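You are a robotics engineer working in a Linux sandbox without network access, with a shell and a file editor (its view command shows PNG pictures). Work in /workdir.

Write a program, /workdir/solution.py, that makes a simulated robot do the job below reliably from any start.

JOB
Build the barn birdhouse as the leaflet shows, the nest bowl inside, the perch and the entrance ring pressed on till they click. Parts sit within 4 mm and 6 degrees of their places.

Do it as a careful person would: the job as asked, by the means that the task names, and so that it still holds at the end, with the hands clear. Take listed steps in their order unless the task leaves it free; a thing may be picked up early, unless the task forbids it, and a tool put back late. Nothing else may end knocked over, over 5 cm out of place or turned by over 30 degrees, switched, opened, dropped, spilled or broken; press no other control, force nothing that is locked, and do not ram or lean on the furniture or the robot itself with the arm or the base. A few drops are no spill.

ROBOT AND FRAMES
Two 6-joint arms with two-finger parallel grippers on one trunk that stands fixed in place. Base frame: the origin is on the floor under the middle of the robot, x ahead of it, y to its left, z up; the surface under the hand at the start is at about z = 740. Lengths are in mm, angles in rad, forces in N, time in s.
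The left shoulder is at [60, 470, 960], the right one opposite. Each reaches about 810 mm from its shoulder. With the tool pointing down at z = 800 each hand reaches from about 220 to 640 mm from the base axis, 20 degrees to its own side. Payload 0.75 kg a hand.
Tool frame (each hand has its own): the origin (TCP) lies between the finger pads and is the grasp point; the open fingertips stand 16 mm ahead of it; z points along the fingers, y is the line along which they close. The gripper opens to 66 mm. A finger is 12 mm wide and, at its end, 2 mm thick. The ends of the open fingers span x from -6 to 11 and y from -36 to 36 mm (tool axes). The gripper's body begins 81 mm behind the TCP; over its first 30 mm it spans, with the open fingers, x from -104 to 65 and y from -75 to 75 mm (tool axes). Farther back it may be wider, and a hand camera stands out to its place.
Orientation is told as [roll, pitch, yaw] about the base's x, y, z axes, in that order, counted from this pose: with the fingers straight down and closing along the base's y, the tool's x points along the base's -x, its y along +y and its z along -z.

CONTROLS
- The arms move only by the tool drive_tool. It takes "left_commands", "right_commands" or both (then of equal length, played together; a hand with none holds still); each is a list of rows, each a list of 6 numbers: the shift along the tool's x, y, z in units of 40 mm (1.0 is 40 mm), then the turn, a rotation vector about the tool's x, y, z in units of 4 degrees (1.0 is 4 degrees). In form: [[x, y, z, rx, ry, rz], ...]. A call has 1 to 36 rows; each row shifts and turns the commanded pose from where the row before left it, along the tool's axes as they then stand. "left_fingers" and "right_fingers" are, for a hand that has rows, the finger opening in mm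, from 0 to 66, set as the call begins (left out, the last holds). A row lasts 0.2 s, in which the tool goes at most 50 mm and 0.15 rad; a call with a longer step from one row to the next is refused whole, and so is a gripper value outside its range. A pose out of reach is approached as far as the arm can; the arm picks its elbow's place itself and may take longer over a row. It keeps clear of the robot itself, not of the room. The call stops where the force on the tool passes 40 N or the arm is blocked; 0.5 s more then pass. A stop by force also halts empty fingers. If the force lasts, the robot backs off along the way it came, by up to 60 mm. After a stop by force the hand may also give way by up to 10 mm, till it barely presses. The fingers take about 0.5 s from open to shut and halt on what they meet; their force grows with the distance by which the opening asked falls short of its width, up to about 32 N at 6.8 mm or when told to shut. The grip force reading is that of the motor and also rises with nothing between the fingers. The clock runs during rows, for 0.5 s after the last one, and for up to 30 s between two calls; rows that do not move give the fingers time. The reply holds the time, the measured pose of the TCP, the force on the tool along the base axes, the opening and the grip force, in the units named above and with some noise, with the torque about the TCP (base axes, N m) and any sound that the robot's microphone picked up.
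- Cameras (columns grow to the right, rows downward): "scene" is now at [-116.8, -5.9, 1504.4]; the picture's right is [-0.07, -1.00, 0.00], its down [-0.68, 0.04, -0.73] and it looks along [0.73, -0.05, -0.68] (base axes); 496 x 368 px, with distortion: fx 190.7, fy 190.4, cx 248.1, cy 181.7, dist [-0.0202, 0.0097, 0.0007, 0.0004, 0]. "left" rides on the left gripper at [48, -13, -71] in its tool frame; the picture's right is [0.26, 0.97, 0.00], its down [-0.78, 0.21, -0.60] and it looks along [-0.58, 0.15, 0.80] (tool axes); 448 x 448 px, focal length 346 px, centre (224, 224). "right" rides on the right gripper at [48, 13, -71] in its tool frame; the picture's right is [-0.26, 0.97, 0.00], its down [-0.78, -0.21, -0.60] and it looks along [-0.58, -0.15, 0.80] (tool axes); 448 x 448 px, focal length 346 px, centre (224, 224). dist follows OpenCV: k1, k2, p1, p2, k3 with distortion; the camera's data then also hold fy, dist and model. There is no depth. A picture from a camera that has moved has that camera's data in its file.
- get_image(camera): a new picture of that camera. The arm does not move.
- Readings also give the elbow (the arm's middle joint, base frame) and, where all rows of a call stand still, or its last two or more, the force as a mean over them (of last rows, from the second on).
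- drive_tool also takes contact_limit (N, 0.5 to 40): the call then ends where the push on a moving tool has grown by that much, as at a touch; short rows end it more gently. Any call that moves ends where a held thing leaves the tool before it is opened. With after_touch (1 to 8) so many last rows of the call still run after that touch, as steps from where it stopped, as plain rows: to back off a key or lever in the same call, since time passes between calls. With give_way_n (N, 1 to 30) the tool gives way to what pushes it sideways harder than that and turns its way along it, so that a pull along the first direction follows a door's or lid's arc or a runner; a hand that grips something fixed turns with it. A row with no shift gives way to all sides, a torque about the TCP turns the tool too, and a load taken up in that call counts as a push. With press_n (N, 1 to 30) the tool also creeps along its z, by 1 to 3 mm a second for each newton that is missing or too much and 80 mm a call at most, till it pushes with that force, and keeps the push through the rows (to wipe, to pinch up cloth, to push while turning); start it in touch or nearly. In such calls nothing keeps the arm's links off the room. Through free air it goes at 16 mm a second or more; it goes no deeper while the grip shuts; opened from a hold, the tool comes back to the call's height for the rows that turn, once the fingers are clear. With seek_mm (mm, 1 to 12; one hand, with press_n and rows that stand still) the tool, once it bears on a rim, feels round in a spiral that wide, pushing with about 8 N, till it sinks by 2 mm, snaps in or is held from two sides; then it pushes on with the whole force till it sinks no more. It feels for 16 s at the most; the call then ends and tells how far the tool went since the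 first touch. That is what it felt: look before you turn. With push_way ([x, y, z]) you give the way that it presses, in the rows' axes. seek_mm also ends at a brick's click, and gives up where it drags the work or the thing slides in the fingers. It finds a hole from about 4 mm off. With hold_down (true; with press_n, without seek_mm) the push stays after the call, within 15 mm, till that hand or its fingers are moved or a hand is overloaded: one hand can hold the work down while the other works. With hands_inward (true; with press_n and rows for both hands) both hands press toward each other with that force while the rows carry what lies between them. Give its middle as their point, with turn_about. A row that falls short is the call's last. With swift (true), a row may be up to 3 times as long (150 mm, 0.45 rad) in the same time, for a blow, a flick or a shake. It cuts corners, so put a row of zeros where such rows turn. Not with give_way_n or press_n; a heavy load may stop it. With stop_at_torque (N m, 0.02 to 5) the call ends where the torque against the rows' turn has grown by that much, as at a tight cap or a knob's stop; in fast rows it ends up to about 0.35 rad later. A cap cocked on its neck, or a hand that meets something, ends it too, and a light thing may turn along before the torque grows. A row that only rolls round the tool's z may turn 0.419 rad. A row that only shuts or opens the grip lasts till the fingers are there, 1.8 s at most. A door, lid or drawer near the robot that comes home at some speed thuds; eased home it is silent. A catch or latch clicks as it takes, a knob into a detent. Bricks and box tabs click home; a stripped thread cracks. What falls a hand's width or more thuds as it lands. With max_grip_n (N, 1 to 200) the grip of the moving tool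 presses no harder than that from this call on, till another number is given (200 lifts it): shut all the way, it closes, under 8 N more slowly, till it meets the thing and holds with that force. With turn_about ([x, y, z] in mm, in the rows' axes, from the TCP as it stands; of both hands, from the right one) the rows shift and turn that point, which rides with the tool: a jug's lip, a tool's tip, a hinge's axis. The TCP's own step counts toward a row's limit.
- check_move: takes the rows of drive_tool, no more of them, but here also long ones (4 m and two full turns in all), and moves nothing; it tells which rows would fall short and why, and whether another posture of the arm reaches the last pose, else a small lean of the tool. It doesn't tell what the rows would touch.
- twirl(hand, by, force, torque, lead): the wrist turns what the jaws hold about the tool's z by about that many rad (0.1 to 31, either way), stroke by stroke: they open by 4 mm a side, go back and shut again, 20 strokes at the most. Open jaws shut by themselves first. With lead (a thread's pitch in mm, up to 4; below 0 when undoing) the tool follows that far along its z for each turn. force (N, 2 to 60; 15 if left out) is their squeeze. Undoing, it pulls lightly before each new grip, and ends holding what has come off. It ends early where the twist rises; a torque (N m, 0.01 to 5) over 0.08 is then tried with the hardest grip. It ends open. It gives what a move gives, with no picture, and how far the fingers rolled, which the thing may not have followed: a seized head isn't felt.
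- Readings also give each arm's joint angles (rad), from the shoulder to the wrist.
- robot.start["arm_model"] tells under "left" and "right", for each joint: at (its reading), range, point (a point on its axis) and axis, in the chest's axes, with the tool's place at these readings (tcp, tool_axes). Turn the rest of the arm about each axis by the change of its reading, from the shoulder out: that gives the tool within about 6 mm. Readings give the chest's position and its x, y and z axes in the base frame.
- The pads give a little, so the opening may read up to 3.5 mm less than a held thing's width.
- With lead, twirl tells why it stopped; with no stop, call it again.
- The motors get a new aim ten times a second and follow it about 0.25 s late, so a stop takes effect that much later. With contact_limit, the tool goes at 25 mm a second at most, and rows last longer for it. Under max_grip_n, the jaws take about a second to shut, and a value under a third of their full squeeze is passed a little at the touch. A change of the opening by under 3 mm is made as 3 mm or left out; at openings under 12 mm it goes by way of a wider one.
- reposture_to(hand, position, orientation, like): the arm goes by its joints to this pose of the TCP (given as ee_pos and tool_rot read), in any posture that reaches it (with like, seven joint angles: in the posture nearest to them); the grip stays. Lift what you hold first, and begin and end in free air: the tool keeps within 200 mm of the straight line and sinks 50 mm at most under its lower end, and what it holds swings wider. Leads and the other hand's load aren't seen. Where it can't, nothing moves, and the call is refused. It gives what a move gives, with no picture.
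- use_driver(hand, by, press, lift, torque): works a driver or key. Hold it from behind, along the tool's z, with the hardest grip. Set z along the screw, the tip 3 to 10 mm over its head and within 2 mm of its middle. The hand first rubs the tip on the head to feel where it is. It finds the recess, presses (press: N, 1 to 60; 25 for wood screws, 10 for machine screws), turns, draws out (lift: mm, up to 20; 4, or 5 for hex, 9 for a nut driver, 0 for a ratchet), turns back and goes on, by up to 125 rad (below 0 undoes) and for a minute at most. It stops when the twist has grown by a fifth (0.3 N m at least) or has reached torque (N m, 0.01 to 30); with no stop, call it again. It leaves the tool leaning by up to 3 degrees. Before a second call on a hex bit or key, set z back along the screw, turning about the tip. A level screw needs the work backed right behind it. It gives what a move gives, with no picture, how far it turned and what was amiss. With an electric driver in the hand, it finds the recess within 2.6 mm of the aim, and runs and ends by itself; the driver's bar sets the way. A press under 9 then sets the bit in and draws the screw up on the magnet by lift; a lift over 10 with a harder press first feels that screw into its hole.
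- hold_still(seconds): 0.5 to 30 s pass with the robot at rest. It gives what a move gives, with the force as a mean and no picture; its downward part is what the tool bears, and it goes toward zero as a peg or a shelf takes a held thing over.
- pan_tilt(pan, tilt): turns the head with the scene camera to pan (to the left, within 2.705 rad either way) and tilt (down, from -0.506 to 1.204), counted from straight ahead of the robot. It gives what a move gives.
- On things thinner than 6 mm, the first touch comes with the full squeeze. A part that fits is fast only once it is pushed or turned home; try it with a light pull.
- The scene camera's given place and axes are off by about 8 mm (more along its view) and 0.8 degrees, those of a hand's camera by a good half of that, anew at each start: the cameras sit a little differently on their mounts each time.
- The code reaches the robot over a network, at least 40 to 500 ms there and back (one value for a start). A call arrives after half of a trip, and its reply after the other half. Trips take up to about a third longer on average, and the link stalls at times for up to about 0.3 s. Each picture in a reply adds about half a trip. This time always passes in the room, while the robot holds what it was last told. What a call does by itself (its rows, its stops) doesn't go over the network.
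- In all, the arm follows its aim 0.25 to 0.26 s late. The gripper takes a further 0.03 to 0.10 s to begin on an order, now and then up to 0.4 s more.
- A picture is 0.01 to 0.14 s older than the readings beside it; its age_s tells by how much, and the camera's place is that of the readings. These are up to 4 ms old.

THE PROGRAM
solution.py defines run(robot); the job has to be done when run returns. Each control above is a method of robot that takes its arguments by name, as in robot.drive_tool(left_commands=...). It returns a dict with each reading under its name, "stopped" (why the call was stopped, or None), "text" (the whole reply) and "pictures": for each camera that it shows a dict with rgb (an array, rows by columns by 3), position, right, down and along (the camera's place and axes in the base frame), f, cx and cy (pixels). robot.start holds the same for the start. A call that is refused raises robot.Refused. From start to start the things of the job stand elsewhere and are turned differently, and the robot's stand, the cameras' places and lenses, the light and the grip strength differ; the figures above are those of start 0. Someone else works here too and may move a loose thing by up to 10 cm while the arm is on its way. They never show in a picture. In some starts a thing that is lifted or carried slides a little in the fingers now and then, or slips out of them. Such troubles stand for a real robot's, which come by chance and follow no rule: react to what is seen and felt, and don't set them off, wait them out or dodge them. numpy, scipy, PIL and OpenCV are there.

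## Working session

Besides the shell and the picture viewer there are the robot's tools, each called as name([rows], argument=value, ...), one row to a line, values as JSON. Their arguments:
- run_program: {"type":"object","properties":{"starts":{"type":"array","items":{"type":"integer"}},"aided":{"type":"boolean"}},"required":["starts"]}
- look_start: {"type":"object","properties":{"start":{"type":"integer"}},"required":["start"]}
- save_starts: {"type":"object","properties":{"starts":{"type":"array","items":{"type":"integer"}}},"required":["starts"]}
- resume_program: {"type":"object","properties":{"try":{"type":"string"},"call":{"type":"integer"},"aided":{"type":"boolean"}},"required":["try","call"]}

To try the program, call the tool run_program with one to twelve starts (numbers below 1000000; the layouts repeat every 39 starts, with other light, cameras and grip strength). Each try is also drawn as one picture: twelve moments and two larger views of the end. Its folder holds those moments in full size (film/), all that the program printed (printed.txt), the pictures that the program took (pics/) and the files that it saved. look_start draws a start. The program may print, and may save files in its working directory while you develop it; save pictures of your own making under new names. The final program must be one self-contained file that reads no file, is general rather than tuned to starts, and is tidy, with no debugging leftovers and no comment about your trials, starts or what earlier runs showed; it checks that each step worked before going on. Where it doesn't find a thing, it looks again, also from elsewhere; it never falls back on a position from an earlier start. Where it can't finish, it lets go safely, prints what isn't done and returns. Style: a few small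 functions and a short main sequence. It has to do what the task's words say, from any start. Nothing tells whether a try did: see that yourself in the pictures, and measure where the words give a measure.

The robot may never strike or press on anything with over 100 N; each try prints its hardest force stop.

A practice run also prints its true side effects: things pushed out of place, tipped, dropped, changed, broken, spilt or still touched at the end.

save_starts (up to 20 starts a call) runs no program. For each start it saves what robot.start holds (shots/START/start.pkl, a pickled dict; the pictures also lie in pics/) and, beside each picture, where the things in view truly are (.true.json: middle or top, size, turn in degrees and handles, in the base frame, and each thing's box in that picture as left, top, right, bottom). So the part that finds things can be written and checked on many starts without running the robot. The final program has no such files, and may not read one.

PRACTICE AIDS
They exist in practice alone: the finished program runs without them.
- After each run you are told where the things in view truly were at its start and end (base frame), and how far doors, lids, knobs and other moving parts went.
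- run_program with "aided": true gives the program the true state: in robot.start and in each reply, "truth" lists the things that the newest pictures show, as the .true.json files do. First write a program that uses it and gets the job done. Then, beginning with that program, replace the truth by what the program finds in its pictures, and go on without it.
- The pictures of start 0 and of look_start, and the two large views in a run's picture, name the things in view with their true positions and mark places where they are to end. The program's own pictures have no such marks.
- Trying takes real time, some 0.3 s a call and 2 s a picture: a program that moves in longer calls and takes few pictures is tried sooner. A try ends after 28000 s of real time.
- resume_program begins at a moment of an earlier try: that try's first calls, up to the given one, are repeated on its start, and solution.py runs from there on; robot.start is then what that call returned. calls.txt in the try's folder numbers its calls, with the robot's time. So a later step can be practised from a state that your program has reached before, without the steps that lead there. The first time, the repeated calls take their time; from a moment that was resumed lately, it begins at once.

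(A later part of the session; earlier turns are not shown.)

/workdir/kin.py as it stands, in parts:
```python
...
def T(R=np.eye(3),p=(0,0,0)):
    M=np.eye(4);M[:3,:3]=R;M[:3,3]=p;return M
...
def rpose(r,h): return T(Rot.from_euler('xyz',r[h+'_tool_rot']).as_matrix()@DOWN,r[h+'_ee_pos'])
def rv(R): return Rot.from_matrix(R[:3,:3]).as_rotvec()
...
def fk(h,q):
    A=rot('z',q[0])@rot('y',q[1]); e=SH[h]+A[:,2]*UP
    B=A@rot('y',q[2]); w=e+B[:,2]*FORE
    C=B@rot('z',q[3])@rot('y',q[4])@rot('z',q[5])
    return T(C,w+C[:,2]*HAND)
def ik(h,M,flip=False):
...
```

run_program(starts=[1,33], aided=true)

```text
start 1: the program ran to its end; ended at 750 s after 365 calls; force stops 0; side effects: none; picture: runs/009_start1/film.png
truly, at the start (base frame, mm): birdhouse floor middle [391.0, -113.0, 759.0], turned -89.0 degrees; nest bowl middle [360.0, -252.0, 763.0], turned -179.0 degrees; front gable middle [577.0, 55.0, 820.0], turned -89.0 degrees; flower gable middle [580.0, 200.0, 820.0], turned -89.0 degrees; window wall middle [480.0, 196.0, 804.0], turned -89.0 degrees; roof panel middle [586.0, -380.0, 783.0], turned -91.0 degrees; window wall middle [481.0, 52.0, 804.0], turned -89.0 degrees; roof panel middle [516.0, -380.0, 783.0], turned -91.0 degrees; ridge beam middle [345.0, 137.0, 765.0], turned -93.0 degrees; wooden cupola middle [407.0, 204.0, 763.0], turned -10.0 degrees; cupola roof middle [299.0, 193.0, 758.0], turned 134.0 degrees; rooster vane middle [430.0, -328.0, 772.0], turned -89.0 degrees; entrance ring middle [320.0, -333.0, 752.0], turned 151.0 degrees; wooden perch middle [477.0, -453.0, 752.0], turned 133.0 degrees; birdhouse project board middle [453.0, -126.0, 749.0], turned -89.0 degrees
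truly, at the end (base frame, mm): birdhouse floor middle [391.0, -113.0, 759.0], turned -89.0 degrees; nest bowl middle [360.0, -252.0, 763.0], turned -179.0 degrees; front gable middle [577.0, 55.0, 820.0], turned -89.0 degrees; flower gable middle [580.0, 200.0, 820.0], turned -89.0 degrees; window wall middle [480.0, 196.0, 804.0], turned -89.0 degrees; roof panel middle [586.0, -380.0, 783.0], turned -91.0 degrees; window wall middle [481.0, 52.0, 804.0], turned -89.0 degrees; roof panel middle [516.0, -380.0, 783.0], turned -91.0 degrees; ridge beam middle [345.0, 137.0, 765.0], turned -93.0 degrees; wooden cupola middle [407.0, 204.0, 763.0], turned -10.0 degrees; cupola roof middle [299.0, 193.0, 758.0], turned 134.0 degrees; rooster vane middle [430.0, -328.0, 772.0], turned -89.0 degrees; entrance ring middle [320.0, -333.0, 752.0], turned 151.0 degrees; wooden perch middle [477.0, -453.0, 752.0], turned 133.0 degrees
801.6425747871399 1798945337.158069

start 33: the program ran to its end; ended at 734 s after 364 calls; force stops 0; side effects: none; picture: runs/009_start33/film.png
truly, at the start (base frame, mm): birdhouse floor middle [391.0, 44.0, 759.0], turned 175.0 degrees; nest bowl middle [354.0, -109.0, 763.0], turned -12.0 degrees; front gable middle [575.0, 210.0, 820.0], turned -90.0 degrees; flower gable middle [580.0, 355.0, 820.0], turned -90.0 degrees; window wall middle [480.0, 352.0, 804.0], turned -90.0 degrees; roof panel middle [580.0, -225.0, 783.0], turned -121.0 degrees; window wall middle [480.0, 208.0, 804.0], turned -90.0 degrees; roof panel middle [510.0, -225.0, 783.0], turned -121.0 degrees; ridge beam middle [430.0, 237.0, 765.0], turned 13.0 degrees; wooden cupola middle [430.0, 349.0, 763.0], turned 127.0 degrees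; cupola roof middle [286.0, 433.0, 758.0], turned 65.0 degrees; rooster vane middle [425.0, -172.0, 772.0], turned -90.0 degrees; entrance ring middle [379.0, -214.0, 752.0], turned -18.0 degrees; wooden perch middle [367.0, -326.0, 752.0], turned 71.0 degrees; birdhouse project board middle [450.0, 30.0, 749.0], turned -90.0 degrees
truly, at the end (base frame, mm): birdhouse floor middle [391.0, 44.0, 759.0], turned 175.0 degrees; nest bowl middle [354.0, -109.0, 763.0], turned -12.0 degrees; front gable middle [575.0, 210.0, 820.0], turned -90.0 degrees; flower gable middle [580.0, 355.0, 820.0], turned -90.0 degrees; window wall middle [480.0, 352.0, 804.0], turned -90.0 degrees; roof panel middle [580.0, -225.0, 783.0], turned -121.0 degrees; window wall middle [480.0, 208.0, 804.0], turned -90.0 degrees; roof panel middle [510.0, -225.0, 783.0], turned -121.0 degrees; ridge beam middle [430.0, 237.0, 765.0], turned 13.0 degrees; wooden cupola middle [430.0, 349.0, 763.0], turned 127.0 degrees; cupola roof middle [286.0, 433.0, 758.0], turned 65.0 degrees; rooster vane middle [425.0, -172.0, 772.0], turned -90.0 degrees; entrance ring middle [379.0, -214.0, 752.0], turned -18.0 degrees; wooden perch middle [367.0, -326.0, 752.0], turned 71.0 degrees
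804.9190289974213 1798945337.1603286
```

```bash
cd /workdir; ls runs; tail -n 3 runs/009*/printed.txt runs/010*/printed.txt
```

```text
002_start1
004_start0
005_start0
006_start0
007_start1
008_start33
009_start1
009_start33
==> runs/009_start1/printed.txt <==
801.6425747871399 1798945337.158069

==> runs/009_start33/printed.txt <==
804.9190289974213 1798945337.1603286tail: cannot open 'runs/010*/printed.txt' for reading: No such file or directory
```

```bash
cd /workdir; cat > t1.py <<'E'
import pickle
from dev import *
np.set_printoptions(precision=1,suppress=True,linewidth=250)
def jac(h,q):
    M=fk(h,q);J=np.zeros((6,6))
    for j in range(6):
        d=np.zeros(6);d[j]=1e-6;N=fk(h,q+d);J[:3,j]=(N[:3,3]-M[:3,3])/1e-3;J[3:,j]=rv(N[:3,:3]@M[:3,:3].T)/1e-6
    return J
for run in ['009_start1','009_start33']:
    L=pickle.load(open(f'runs/{run}/log.pkl','rb'))
    i=[k for k,l in enumerate(L) if l[0]=='ramp'][0]
    R=L[i-1:i]+L[i+1:i+193]; h='right'
    q=np.array([ik(h,rpose(l[3],h))[0] for l in R]); c=np.array([ik(h,l[2])[0] for l in R]); ja=np.array([l[3]['right_joint angles'] for l in R])
    F=np.array([l[3]['right_ft_force'] for l in R]); Mo=np.array([l[3]['right_moment'] for l in R]); J=jac(h,q[0])
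    print(run,'lag0',(c[0]-q[0])*1e3)
    for j in range(6):
        s=slice(32*j,32*j+33); print(j,'q',(q[s,j]-c[32*j,j])*1e3)
        if run=='009_start1': print('  c',(c[s,j]-c[32*j,j])*1e3)
        X=np.c_[c[s,j]-q[s,j],np.ones(33)]
        print('  dF',np.linalg.lstsq(X,F[s],rcond=None)[0][0],'dM',np.linalg.lstsq(X,Mo[s],rcond=None)[0][0],'pinv',np.linalg.pinv(J[:3].T)[:,j].round(2), 'others moved',np.ptp(q[s],axis=0)*1e3)
    print(set(l[3]['text'].split('\n')[0][:5] for l in L if l[0]=='move'), [l[3]['text'][-300:] for l in L if l[0]=='move' and 'short' in l[3]['text']][:2])
print(R[5][3]['text'])
E
python3 t1.py
```

```text
009_start1 lag0 [  5.8  11.6 -10.7   2.   -9.7   6.5]
0 q [ -5.8  -3.6  -1.7   0.3   0.3   2.5   4.6   5.    5.    5.    4.6   4.6   4.6   3.2   3.2   1.7   0.9  -1.3  -1.8  -3.6  -4.7  -6.3  -7.8  -7.2 -10.3 -10.3 -10.8 -10.3 -10.3  -7.7  -7.7  -4.9  -5.2]
  c [  0.    1.5   3.    4.5   6.    7.5   9.   10.5  12.   10.5   9.    7.5   6.    4.5   3.    1.5   0.   -1.5  -3.   -4.5  -6.   -7.5  -9.  -10.5 -12.  -10.5  -9.   -7.5  -6.   -4.5  -3.   -1.5   0. ]
  dF [  90.7 -101.4  -27.7] dM [-5.5 -1.5  3.7] pinv [-1.2  1.4 -0.1] others moved [15.7  6.2 12.4  5.   5.8 12.8]
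1 q [-5.9 -5.9 -2.1  0.6  8.4 11.  17.8 17.9 21.3 21.6 21.  22.2 22.  21.5 21.5 21.8 20.7 20.2 21.8 20.3 16.4 12.3  8.9  0.6 -2.5 -2.4 -3.2 -3.3 -3.3 -3.1 -3.5 -2.7 -2.7]
  c [  0.   4.   8.  12.  16.  20.  24.  28.  32.  28.  24.  20.  16.  12.   8.   4.   0.  -4.  -8. -12. -16. -20. -24. -28. -32. -28. -24. -20. -16. -12.  -8.  -4.   0.]
  dF [-151.2 -137.6   70.1] dM [ 0.3 -1.2 -0.6] pinv [ 1.   1.6 -1.6] others moved [ 2.5 28.1  6.   6.4  7.4  8.2]
2 q [ -3.3  -1.9  -3.5  -0.5   7.   10.4  11.4  12.5  16.5  17.   17.1  16.7  15.9  15.3   8.4   4.1  -0.   -0.   -4.3  -5.5  -9.1 -16.3 -18.2 -18.2 -22.  -22.2 -22.8 -22.2 -21.6 -22.4 -17.  -13.8  -7.8]
  c [  0.   3.   6.   9.  12.  15.  18.  21.  24.  21.  18.  15.  12.   9.   6.   3.   0.  -3.  -6.  -9. -12. -15. -18. -21. -24. -21. -18. -15. -12.  -9.  -6.  -3.   0.]
  dF [576.2 550.7 341. ] dM [-4.1  0.1  2.1] pinv [-1.2 -1.9 -0.5] others moved [ 2.3  2.1 40.   9.  11.  15.8]
3 q [  1.7   1.7   1.7   1.7   5.    5.    5.   10.1  10.1  10.1  10.1  13.4  13.4   6.    6.    6.   -0.6  -0.4  -0.4  -6.9  -6.9  -6.9 -13.5 -13.5 -13.5 -13.4 -13.4 -13.4 -13.4  -7.   -7.   -6.5  -3.2]
  c [  0.   2.   4.   6.   8.  10.  12.  14.  16.  14.  12.  10.   8.   6.   4.   2.   0.  -2.  -4.  -6.  -8. -10. -12. -14. -16. -14. -12. -10.  -8.  -6.  -4.  -2.   0.]
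  dF [57.2 29.1 45.9] dM [-5.2  0.3  5.3] pinv [-0.1  0.7  0.1] others moved [ 1.1  1.3  2.9 26.9  2.5 10.2]
4 q [ 5.4  5.4  5.7  5.7 15.  15.  15.  15.  12.7 12.7 12.7 12.7 14.8 12.7 12.7 12.7 12.7  3.   3.   3.   3.   3.   3.  -9.3 -9.3 -9.3 -9.3 -9.3 -5.1 -5.1 -5.1  6.8  6.8]
  c [  0.   2.   4.   6.   8.  10.  12.  14.  16.  14.  12.  10.   8.   6.   4.   2.   0.  -2.  -4.  -6.  -8. -10. -12. -14. -16. -14. -12. -10.  -8.  -6.  -4.  -2.   0.]
  dF [407.2 370.  161.2] dM [-2.  -6.3 -1.2] pinv [-1.4 -1.8  0.3] others moved [ 0.9  1.6  2.8  4.9 24.3  3.1]
5 q [  4.2   4.2   4.2   4.2   4.2  14.   14.   14.   14.   14.   14.   14.   14.    5.7   5.7   5.7   5.7   5.5  -2.8  -2.8  -2.8  -2.8  -2.8 -12.1 -12.1 -12.1 -12.1 -12.1 -12.1  -2.6  -2.6  -2.6  -2.6]
  c [  0.   2.   4.   6.   8.  10.  12.  14.  16.  14.  12.  10.   8.   6.   4.   2.   0.  -2.  -4.  -6.  -8. -10. -12. -14. -16. -14. -12. -10.  -8.  -6.  -4.  -2.   0.]
  dF [-41.   10.3 -44.2] dM [ 2.  -0.2 -1.3] pinv [0. 0. 0.] others moved [ 0.5  0.9  1.9  2.1  2.8 26.1]
{'time:'} []
009_start33 lag0 [  5.3  17.4 -10.7   1.1  -6.3   6.4]
0 q [ -5.3  -5.   -3.   -1.6   0.    2.8   6.    6.    8.4   8.4   8.4   8.1   4.8   2.8   2.9   2.3   1.2   0.   -2.4  -3.7  -3.8  -5.3  -7.2  -8.  -10.6 -10.6 -10.6 -10.6 -10.6 -10.6  -8.2  -4.3  -4.5]
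  dF [  -9.1 -300.6   -1. ] dM [-13.6  12.2  14.8] pinv [-1.2  1.4 -0.1] others moved [19.   4.7  7.5  9.9  8.4 12.5]
1 q [-13.  -11.9  -3.4  -3.2  -1.3  -0.8   7.3  10.7  16.9  17.2  16.8  16.8  15.9  16.6  16.6  15.9  16.8  16.2  16.4  16.9   8.6   6.8   3.9  -4.4  -6.6  -7.   -5.9  -5.9  -6.5  -7.2  -7.2  -7.2  -7.2]
  dF [-148.1 -154.4   74.9] dM [-0.6  0.8  0.4] pinv [ 1.   1.7 -1.6] others moved [ 1.8 30.2  6.5  7.3  6.7 11.4]
2 q [  5.5   5.2   5.2  11.2  10.6  10.6  19.6  20.7  20.2  21.3  22.5  20.3  13.4  13.7  10.8  10.8   3.7   3.7   3.3  -8.   -8.8 -11.8 -11.8 -17.8 -17.8 -17.8 -16.7 -15.8 -13.2 -11.4  -9.4  -8.3  -7.3]
  dF [533.1 517.6 267.3] dM [-0.4 -3.4 -1.9] pinv [-1.2 -1.9 -0.5] others moved [ 1.9  2.5 40.3  9.9  8.7 11.6]
3 q [ 1.8  1.8  1.8 11.8 11.8 11.8 11.8 20.  20.  20.  20.  20.  18.5 18.8  4.6  4.6  4.6  4.5  4.6  4.6  1.8  1.8  3.2 -4.1 -4.1 -4.1 -4.1 -4.1 -4.4 -4.4 -1.8 -2.1 -2.1]
  dF [-162.1 -143.6 -145.6] dM [  3.  -16.9  -7. ] pinv [-0.1  0.7  0.1] others moved [ 0.9  1.4 11.9 24.3  6.6  7.1]
4 q [-2.9 -2.9 -2.9  1.3  1.3  1.3 11.8 11.8  9.6  9.6 11.2 11.2 11.2 11.2 11.2  9.6  9.6  9.6  8.3  8.5 -6.8 -6.8 -6.8 -6.1 -6.8 -6.8 -6.6 -6.6 -7.5 -8.  -7.8 -8.  -8. ]
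  dF [191.3 259.7  52.1] dM [  7.1 -14.9 -10.1] pinv [-1.4 -1.8  0.3] others moved [ 1.   1.6  5.5  9.5 19.8  6.2]
5 q [ -4.2  -4.2  -4.2  -1.   -1.   -1.   -1.   -1.   -1.   -1.   -1.   -1.   -1.   -1.   -1.   -1.   -3.2  -3.2  -7.4  -4.9  -4.9 -13.7 -13.7 -13.7 -13.7 -13.7 -13.7 -13.7 -13.7 -15.  -15.  -10.9 -10.9]
  dF [106.5 137.9  78.7] dM [ 4.7 -4.6 -3.9] pinv [0. 0. 0.] others moved [ 1.2  1.5  3.3  6.6  9.3 14. ]
{'time:'} []
time: 236.7
left_ee_pos: [310.5, 508.2, 1106.7]
left_tool_rot: [-0.01, -0.23, 0.152]
left_ft_force: [4.8, -1.5, 4.0]
left_mean force: [4.6, 0.08, 3.4]
left_moment: [-0.01, 0.17, 0.03]
left_gripper_width: 66.0
left_gripper_force: 0.2
left_joint angles: [-0.162, -0.489, 0.0, 1.897, 0.014, 1.504, -0.01]
left_elbow: [-27.0, 456.0, 1253.1]
right_ee_pos: [345.3, -37.0, 1005.6]
right_tool_rot: [0.649, -0.073, 0.236]
right_ft_force: [-3.7, -6.1, 0.3]
right_mean force: [-4.18, -5.43, -0.39]
right_moment: [-0.13, 0.21, 0.13]
right_gripper_width: 40.0
right_gripper_force: 0.1
right_joint angles: [0.803, 0.288, 0.0, 1.506, 0.606, 1.0, 0.298]
right_elbow: [158.8, -368.0, 1231.0]
right joints allow a turn about the tool's z of: [2.618, -3.316]
chest position: [-0.1, -0.1, 960.1]
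chest axes: [[1.0, 0.0, 0.0], [0.0, 1.0, 0.0], [0.0, 0.0, 1.0]]
head pan, tilt: [0.065, 1.051]
```

```bash
cd /workdir; cat > t1.py <<'E'
import pickle
from dev import *
np.set_printoptions(precision=1,suppress=True,linewidth=250,formatter={'float':lambda v:'%5.1f'%v})
for run,rg in [('009_start33',list(range(0,34))+list(range(96,192,2)))]:
    L=pickle.load(open(f'runs/{run}/log.pkl','rb'))
    i=[k for k,l in enumerate(L) if l[0]=='ramp'][0]
    R=L[i-1:i]+L[i+1:i+193]; h='right'
    q=np.array([ik(h,rpose(l[3],h))[0] for l in R]); c=np.array([ik(h,l[2])[0] for l in R]); ja=np.array([l[3]['right_joint angles'] for l in R])
    for k in rg:
        P=rpose(R[k][3],h); C=R[k][2]
        print(k,(c[k]-c[0])[min(max(k-1,0)//32,5)].round(4),(q[k]-c[0])*1e3,(P-C)[:3,3],rv(C[:3,:3].T@P[:3,:3])*1e3,np.array(R[k][3].get('right_mean force',[0,0,0])))
E
python3 t1.py
```

```text
0 0.0 [ -5.3 -17.4  10.7  -1.1   6.3  -6.4] [ -0.9  -4.5   4.6] [ -0.5  -2.1  -5.9] [0 0 0]
1 0.0015 [ -5.0 -15.9   9.5   4.3   4.4  -5.5] [ -0.3  -3.8   4.9] [ -5.2  -3.2  -1.1] [ -4.0  -4.8  -0.1]
2 0.003 [ -3.0 -15.7   9.2   3.7   2.9  -6.4] [ -0.1  -3.5   4.9] [ -5.2  -4.5  -2.7] [ -4.4  -5.0  -0.3]
3 0.0045 [ -1.6 -16.2  10.8   6.5   2.2  -6.1] [ -0.5  -3.5   4.9] [ -7.1  -3.8  -0.3] [ -4.0  -5.6  -0.2]
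4 0.006 [  0.0 -16.2  10.7   6.0   1.3  -4.5] [ -0.3  -3.4   4.9] [ -7.0  -4.7   0.9] [ -4.3  -5.1  -0.3]
5 0.0075 [  2.8 -15.5   9.4   5.0   0.3  -1.4] [ -0.4  -2.8   5.0] [ -6.9  -5.6   2.1] [ -4.2  -5.4  -0.4]
6 0.009 [  6.0 -14.5   4.8  -1.7  -1.4  -0.2] [  0.5  -2.2   5.6] [ -4.0 -10.3  -3.3] [ -6.1  -6.5  -1.8]
7 0.0105 [  6.0 -14.5   4.8  -1.7  -1.4  -0.2] [  1.1  -2.6   5.6] [ -3.9 -11.2  -2.1] [ -5.8  -6.4  -1.5]
8 0.012 [  8.4 -13.9   3.6  -1.5   0.0  -1.3] [  0.7  -2.2   5.7] [ -4.0  -9.7  -4.1] [ -3.6  -4.4  -0.2]
9 0.0105 [  8.4 -13.9   3.6  -1.5   0.0  -1.3] [  0.0  -1.8   5.7] [ -4.2  -8.8  -5.3] [ -4.2  -4.2  -0.9]
10 0.009 [  8.4 -13.9   3.6  -1.5   0.0  -1.3] [ -0.6  -1.4   5.7] [ -4.3  -7.9  -6.5] [ -4.0  -4.5  -0.7]
11 0.0075 [  8.1 -13.4   3.8   2.6  -0.7  -4.9] [ -1.4  -0.5   5.8] [ -7.5  -6.4  -8.5] [ -3.5  -2.5  -0.0]
12 0.006 [  4.8 -13.2   3.3   5.4   0.2  -8.0] [ -0.9  -0.7   6.1] [ -9.5  -6.1  -8.9] [ -2.1  -1.9   0.7]
13 0.0045 [  2.8 -13.3   4.2   5.8  -0.8 -11.4] [ -0.7  -0.9   5.9] [ -9.6  -6.8 -11.3] [ -3.0  -2.5   0.1]
14 0.003 [  2.9 -13.5   4.2   2.8  -0.9  -5.3] [ -1.1  -0.7   5.7] [ -7.4  -6.7  -8.1] [ -1.1  -0.7   1.0]
15 0.0015 [  2.3 -13.0   3.5   2.9  -0.3  -5.7] [ -1.5  -0.4   5.7] [ -7.5  -5.8  -9.3] [ -2.6  -1.8   0.6]
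16 0.0 [  1.2 -13.5   3.9   2.6  -0.7  -4.8] [ -1.6  -0.4   5.8] [ -7.5  -6.1  -8.9] [ -2.7  -2.5   0.8]
17 -0.0015 [  0.0 -13.3   3.6   2.9  -0.0  -5.8] [ -1.9  -0.2   5.8] [ -7.6  -5.2 -10.1] [ -3.3  -2.7   0.1]
18 -0.003 [ -2.4 -13.2   4.2   2.9  -0.9  -5.7] [ -1.4  -0.5   5.6] [ -7.5  -6.1  -8.9] [ -3.6  -3.2   0.0]
19 -0.0045 [ -3.7 -12.7   3.8   3.4  -0.2  -7.0] [ -1.6  -0.4   5.5] [ -7.6  -5.2 -10.1] [ -4.5  -3.4  -0.5]
20 -0.006 [ -3.8 -13.3   4.9   1.9  -1.4  -5.0] [ -2.0  -0.2   5.3] [ -6.6  -5.5  -9.7] [ -2.9  -2.4  -0.2]
21 -0.0075 [ -5.3 -13.2   4.5   1.9  -0.9  -5.2] [ -2.1  -0.2   5.4] [ -6.6  -5.2 -10.1] [ -2.8  -2.3   0.7]
22 -0.009 [ -7.2 -12.9   4.0   1.8  -0.8  -5.0] [ -1.8  -0.3   5.4] [ -6.6  -5.5  -9.7] [ -3.4  -2.5   0.1]
23 -0.0105 [ -8.0 -12.6   3.5   0.2  -1.0  -3.1] [ -1.9  -0.1   5.3] [ -5.5  -5.8  -9.3] [ -3.5  -2.9   0.0]
24 -0.012 [-10.6 -13.4   4.3   0.4  -0.7  -3.7] [ -1.6  -0.6   5.4] [ -5.5  -6.1  -8.9] [ -4.1  -3.3  -0.3]
25 -0.0105 [-10.6 -13.4   4.3   0.4  -0.7  -3.7] [ -1.0  -1.0   5.4] [ -5.4  -7.0  -7.7] [ -4.1  -3.2  -0.3]
26 -0.009 [-10.6 -13.4   4.3   0.4  -0.7  -3.7] [ -0.3  -1.5   5.4] [ -5.3  -7.9  -6.5] [ -2.0  -1.6   0.5]
27 -0.0075 [-10.6 -13.4   4.3   0.4  -0.7  -3.7] [  0.3  -1.9   5.4] [ -5.2  -8.8  -5.3] [ -1.8  -1.7   0.6]
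28 -0.006 [-10.6 -13.4   4.3   0.4  -0.7  -3.7] [  1.0  -2.3   5.4] [ -5.0  -9.7  -4.1] [ -1.3  -1.8   1.0]
29 -0.0045 [-10.6 -13.4   4.3   0.4  -0.7  -3.7] [  1.6  -2.8   5.4] [ -4.9 -10.6  -2.9] [ -1.6  -2.0   0.6]
30 -0.003 [ -8.2 -13.1   4.2   0.6  -0.3  -3.0] [  1.2  -2.5   5.3] [ -5.0  -9.5  -2.7] [ -0.9  -1.9   1.3]
31 -0.0015 [ -4.3 -13.7   4.4  -0.7  -2.1   1.0] [  0.5  -1.8   5.5] [ -4.9 -10.4  -1.5] [  0.5  -1.2   1.7]
32 0.0 [ -4.5 -13.0   4.2   8.2  -1.0 -10.3] [  0.4  -1.4   6.0] [-11.3  -7.9  -6.5] [ -2.4  -2.2   0.3]
33 0.004 [ -4.5 -11.9   4.5   9.0  -1.4 -10.9] [  0.3  -1.4   7.4] [-13.4  -9.9  -7.8] [ -3.6  -3.5  -0.2]
96 0.0 [ -3.5  -5.9  -7.3   1.8   2.8  -6.8] [  1.9  -0.1   5.8] [ -7.4  -8.3  -9.3] [  1.2   1.5   1.4]
98 0.004 [ -3.5  -5.9  -7.3   1.8   2.8  -6.8] [  2.2  -0.5   5.4] [ -4.2  -9.2 -11.5] [  0.2  -0.1   1.1]
100 0.008 [ -3.7  -5.4  -5.9  11.8   3.4  -7.5] [  1.4  -0.2   5.1] [ -7.8  -5.8  -7.9] [  1.6   1.5   2.1]
102 0.012 [ -3.7  -5.4  -5.9  11.8   3.4  -7.5] [  1.8  -0.6   4.7] [ -4.6  -6.8 -10.1] [ -1.6  -1.4   0.3]
104 0.016 [ -3.1  -6.7  -4.1  20.0   1.9  -8.1] [  1.1  -0.2   5.3] [ -8.3  -6.6  -8.8] [  0.5   1.4   1.8]
106 0.012 [ -3.1  -6.7  -4.1  20.0   1.9  -8.1] [  0.8   0.3   5.6] [-11.5  -5.6  -6.7] [  0.6   0.9   1.5]
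108 0.008 [ -3.1  -5.6  -4.7  18.5   3.6  -6.4] [  0.4   0.5   5.4] [-12.7  -3.0  -3.3] [  1.0   0.9   1.6]
110 0.004 [ -3.3  -6.3  -2.8   4.6   3.1  -7.1] [  1.1  -0.9   4.2] [ -4.2  -5.3  -8.5] [ -0.3  -0.3   0.6]
112 -0.0 [ -3.3  -6.3  -2.8   4.6   3.1  -7.1] [  0.8  -0.5   4.6] [ -7.4  -4.3  -6.3] [ -0.0  -0.6   0.4]
114 -0.004 [ -3.3  -6.3  -2.8   4.6   3.1  -7.1] [  0.4  -0.0   4.9] [-10.6  -3.3  -4.1] [  1.0   1.2   1.7]
116 -0.008 [ -3.4  -6.6  -1.8   1.8   0.8  -7.8] [  0.6   0.1   4.9] [-11.8  -4.7  -3.8] [  2.2   1.7   2.5]
118 -0.012 [ -3.9  -6.3   2.2   3.2  -0.5 -13.4] [ -0.0   0.1   3.9] [-14.3  -2.0  -4.0] [  2.3   2.3   2.9]
120 -0.016 [ -3.7  -5.5   0.0  -4.1   1.8 -11.4] [  0.1  -0.1   3.8] [-11.7  -1.4  -4.6] [  0.8   0.6   1.4]
122 -0.012 [ -3.7  -5.5   0.0  -4.1   1.8 -11.4] [  0.5  -0.5   3.5] [ -8.5  -2.4  -6.8] [ -0.8  -0.8   0.6]
124 -0.008 [ -3.4  -6.6   4.0  -4.4  -2.7  -7.8] [  0.8  -1.2   2.4] [ -4.8  -5.5  -4.3] [  2.0   1.4   2.3]
126 -0.004 [ -3.8  -6.8   4.6  -1.8  -3.0  -6.9] [  1.0  -1.5   2.1] [ -3.5  -6.1  -3.7] [ -1.7  -1.8  -0.4]
128 -0.0 [ -3.4  -6.8   4.4  -2.1  -2.9  -6.4] [  1.3  -1.9   1.9] [ -0.3  -7.1  -5.9] [ -2.4  -2.4  -0.9]
130 0.004 [ -3.4  -6.8   4.4  -2.1  -2.9  -6.4] [  2.0  -1.5   2.0] [ -1.4 -10.9  -5.9] [ -0.3  -0.8   0.2]
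132 0.008 [ -3.3  -5.8   3.1   4.3   1.3  -5.4] [  1.5  -0.6   2.5] [ -6.6  -9.1  -1.7] [ -1.5  -1.2   0.0]
134 0.012 [ -3.7  -5.2   2.3   3.5  11.8  -4.4] [  0.8  -1.2   2.1] [ -4.1  -3.6  -0.9] [ -4.4  -4.0  -1.6]
136 0.016 [ -3.2  -5.8   3.4   2.9   9.6  -5.0] [  1.5  -0.7   2.3] [ -5.3  -9.0  -2.1] [ -0.8  -0.7   0.1]
138 0.012 [ -3.5  -5.2   2.4   3.4  11.2  -7.0] [  0.8  -1.1   2.1] [ -4.3  -4.0  -3.7] [ -2.7  -2.2  -0.7]
140 0.008 [ -3.5  -5.2   2.4   3.4  11.2  -7.0] [  0.1  -1.5   1.9] [ -3.1  -0.2  -3.7] [ -4.8  -4.8  -1.8]
142 0.004 [ -3.5  -5.2   2.4   3.4  11.2  -7.0] [ -0.5  -1.8   1.7] [ -1.9   3.7  -3.7] [ -3.9  -4.0  -1.0]
144 0.0 [ -3.7  -5.2   2.1   2.2   9.6  -1.8] [ -0.7  -2.2   1.7] [ -0.4   5.3   0.9] [ -4.5  -5.4  -1.2]
146 -0.004 [ -2.8  -6.2   1.2   0.5   8.3  -1.1] [ -1.3  -2.2   2.2] [  0.8   6.7  -0.9] [ -4.7  -5.4  -1.3]
148 -0.008 [ -3.5  -6.0   0.3   2.4  -6.8  -2.3] [  0.9  -1.1   3.2] [ -4.4  -4.4  -0.9] [  0.0   0.4   1.1]
150 -0.012 [ -3.5  -6.0   0.3   2.4  -6.8  -2.3] [  0.2  -1.4   3.0] [ -3.2  -0.6  -0.9] [ -2.0  -1.4   0.2]
152 -0.016 [ -3.5  -6.0  -0.4   2.2  -6.8  -4.7] [ -0.4  -1.7   3.0] [ -2.2   2.8  -3.7] [ -2.9  -3.3  -0.5]
154 -0.012 [ -3.5  -5.5  -1.1   2.1  -6.6  -4.5] [  0.4  -1.2   3.2] [ -3.4  -1.0  -3.7] [ -0.1  -0.7   0.8]
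156 -0.008 [ -3.8  -6.0   0.5   7.4  -7.5  -6.2] [  0.7  -0.6   3.6] [ -8.5  -3.8  -1.7] [  1.1   0.8   2.1]
158 -0.004 [ -3.7  -6.7   1.5   4.9  -7.8  -4.0] [  1.4  -0.6   3.6] [ -7.6  -8.3  -0.9] [  0.1  -0.6   0.7]
160 0.0 [ -3.7  -6.7   1.7   5.0  -8.0  -4.2] [  2.1  -0.3   3.7] [ -8.7 -12.1  -1.0] [  0.6   0.2   0.8]
162 0.004 [ -3.7  -6.7   1.7   5.0  -8.0  -4.2] [  2.1  -0.3   3.7] [ -8.8 -12.1  -5.0] [  0.8   0.0   0.7]
164 0.008 [ -3.4  -5.9   0.8   5.4  -0.2  -1.0] [  0.8  -0.7   3.3] [ -6.9  -4.5  -5.7] [ -2.4  -1.9  -0.5]
166 0.012 [ -3.4  -5.9   0.8   5.4  -0.2  -1.0] [  0.8  -0.7   3.3] [ -6.9  -4.4  -9.7] [ -2.4  -1.9  -0.6]
168 0.016 [ -3.4  -5.9   0.8   5.4  -0.2  -1.0] [  0.8  -0.7   3.3] [ -7.0  -4.4 -13.7] [ -2.5  -1.9  -0.4]
170 0.012 [ -3.4  -5.9   0.8   5.4  -0.2  -1.0] [  0.8  -0.7   3.3] [ -6.9  -4.4  -9.7] [ -2.1  -1.8  -0.3]
172 0.008 [ -3.4  -5.9   0.8   5.4  -0.2  -1.0] [  0.8  -0.7   3.3] [ -6.9  -4.5  -5.7] [ -2.1  -2.0  -0.8]
174 0.004 [ -3.4  -5.9   0.8   5.4  -0.2  -1.0] [  0.8  -0.7   3.3] [ -6.9  -4.5  -1.7] [ -2.1  -1.6  -0.4]
176 0.0 [ -2.7  -5.5   3.6   4.4  -5.3  -3.2] [  1.0  -0.6   2.2] [ -5.9  -6.9   0.5] [  2.4   1.9   2.1]
178 -0.004 [ -3.1  -5.4   4.0   3.9  -2.1  -7.4] [  0.6  -1.1   1.8] [ -4.3  -3.9   0.5] [ -0.2  -0.4   0.8]
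180 -0.008 [ -2.6  -5.1   1.1   0.8   0.9  -4.9] [  0.6  -1.1   2.3] [ -2.3  -3.3   3.7] [ -5.5  -5.1  -2.4]
182 -0.012 [ -2.5  -5.2   1.1   1.4   1.0 -13.7] [  0.5  -1.0   2.4] [ -2.9  -3.1  -0.9] [ -3.2  -3.4  -0.7]
184 -0.016 [ -2.5  -5.2   1.1   1.4   1.0 -13.7] [  0.5  -1.0   2.4] [ -2.8  -3.1   3.1] [ -3.4  -3.2  -0.5]
186 -0.012 [ -2.5  -5.2   1.1   1.4   1.0 -13.7] [  0.5  -1.0   2.4] [ -2.9  -3.1  -0.9] [ -3.5  -3.1  -0.5]
188 -0.008 [ -2.5  -5.2   1.1   1.4   1.0 -13.7] [  0.5  -1.0   2.4] [ -2.9  -3.1  -4.9] [ -3.0  -3.0  -0.7]
190 -0.004 [ -3.5  -5.9   1.6   5.0   1.0 -15.0] [  0.5  -1.0   2.9] [ -5.8  -2.9  -7.5] [ -2.7  -2.3  -0.5]
```

```bash
cd /workdir
cat > t1.py <<'E'
import cv2,numpy as np,json
np.set_printoptions(precision=2,suppress=True,linewidth=200)
im=cv2.imread('v/a.png')[...,::-1].astype(float)
def ft(c): c=c+8; return np.array([np.log(c.mean()),np.log(c[0]/c[1]),np.log(c[2]/c[1])])
P=dict(board=[(300,540),(850,370),(330,1000),(900,850)],table=[(250,120),(1000,130),(100,950),(1000,660)],red=[(250,225),(250,390),(380,860),(270,930)],green=[(520,490),(780,420),(940,1050),(740,1000)],wood=[(650,480),(790,1050),(850,1130),(335,470),(281,1043),(300,968)],seat=[(690,520),(825,995)],slot=[(778,500),(700,437),(750,1020)],white=[(280,470),(195,437),(390,1080),(265,1040),(1010,450),(320,872)],wside=[(208,456),(280,1072),(300,486),(272,380),(400,920)],navy=[(950,240),(960,320),(1010,750),(203,352)],black=[(60,200),(650,340),(1100,700),(620,900),(540,300)],bowl=[(900,490),(920,540),(1030,970),(1040,1015)],yellow=[(960,408),(1158,430),(980,400)],teal=[(20,572)],leaf=[(780,230),(920,710)])
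for k,v in P.items(): print(k,[ft(im[y-1:y+2,x-1:x+2].mean((0,1))) for x,y in v])
# variation of the median warm colour over starts
for cam in('left','right','scene'):
  o=[]
  for s in range(39):
    r=cv2.blur(cv2.imread(f'shots/{s}/pics/000_{cam}.png')[...,::-1].astype(np.float32),(3,3))+8
    l,a,b=np.log(r.mean(2)),np.log(r[...,0]/r[...,1]),np.log(r[...,2]/r[...,1])
    m=(l>4.4)&(abs(a-.17)<.2)&(abs(b+.25)<.25); hi=m&(l>np.percentile(l[m],97))
    o.append([np.median(l[m]),np.median(a[m]),np.median(b[m]),np.median(l[hi]),np.median(a[hi]),np.median(b[hi])])
  print(cam,np.mean(o,0),np.std(o,0),np.min(o,0),np.max(o,0))
E
python3 t1.py | sed 's/array//g'
```

```text
board [([ 4.86,  0.19, -0.27]), ([ 4.75,  0.22, -0.3 ]), ([ 4.9 ,  0.2 , -0.27]), ([ 5.02,  0.21, -0.32])]
table [([ 5.09,  0.14, -0.29]), ([ 5.14,  0.16, -0.23]), ([ 5.37,  0.14, -0.22]), ([ 5.14,  0.17, -0.29])]
red [([ 4.25,  1.02, -0.4 ]), ([ 4.16,  1.05, -0.37]), ([ 4.1 ,  1.23, -0.49]), ([ 4.23,  1.12, -0.4 ])]
green [([ 4.54, -0.53, -0.79]), ([ 4.4 , -0.53, -0.79]), ([ 4.55, -0.53, -0.86]), ([ 4.68, -0.33, -0.64])]
wood [([ 5.25,  0.16, -0.28]), ([ 5.1 ,  0.21, -0.34]), ([ 4.93,  0.24, -0.52]), ([ 5.09,  0.21, -0.37]), ([ 5.13,  0.22, -0.37]), ([ 4.95,  0.23, -0.34])]
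seat [([ 4.96,  0.19, -0.3 ]), ([ 5.21,  0.19, -0.32])]
slot [([ 3.74, -0.27, -0.44]), ([ 3.92,  0.15, -0.51]), ([ 4.2 , -0.28, -0.48])]
white [([ 5.34,  0.06, -0.11]), ([ 5.21,  0.07, -0.12]), ([ 5.51,  0.04, -0.1 ]), ([ 5.32,  0.08, -0.12]), ([ 5.32,  0.07, -0.11]), ([ 5.52,  0.02, -0.11])]
wside [([ 4.17,  0.12, -0.19]), ([ 5.08,  0.1 , -0.16]), ([ 4.64,  0.13, -0.21]), ([ 4.92,  0.13, -0.19]), ([ 4.98,  0.22, -0.3 ])]
navy [([3.85, 0.08, 0.  ]), ([ 3.73,  0.1 , -0.05]), ([ 3.72,  0.1 , -0.05]), ([3.61, 0.19, 0.01])]
black [([ 3.51,  0.09, -0.06]), ([ 3.73,  0.13, -0.15]), ([ 3.4 ,  0.09, -0.14]), ([ 3.76,  0.14, -0.2 ]), ([ 3.17,  0.04, -0.1 ])]
bowl [([ 3.24,  0.41, -0.56]), ([ 3.33,  0.16, -0.18]), ([ 4.11,  0.4 , -0.49]), ([ 4.24,  0.27, -0.24])]
yellow [([ 4.14,  0.46, -1.36]), ([ 4.57,  0.36, -1.27]), ([ 4.36,  0.4 , -1.59])]
teal [([ 4.09, -0.71, -0.07])]
leaf [([ 4.65,  0.17, -0.41]), ([ 4.72,  0.03, -0.17])]
left [ 5.06  0.15 -0.24  5.45  0.04 -0.08] [0.1  0.03 0.03 0.07 0.02 0.02] [ 4.86  0.08 -0.29  5.29 -0.02 -0.12] [ 5.26  0.25 -0.18  5.55  0.08 -0.05]
right [ 4.98  0.18 -0.27  5.44  0.05 -0.08] [0.07 0.03 0.02 0.07 0.03 0.02] [ 4.82  0.11 -0.31  5.24  0.   -0.12] [ 5.13  0.25 -0.22  5.55  0.12 -0.04]
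scene [ 5.06  0.07 -0.1   5.42  0.05 -0.08] [0.06 0.03 0.02 0.06 0.03 0.03] [ 4.94  0.   -0.17  5.28 -0.03 -0.14] [ 5.19  0.18 -0.05  5.55  0.16 -0.02]
```

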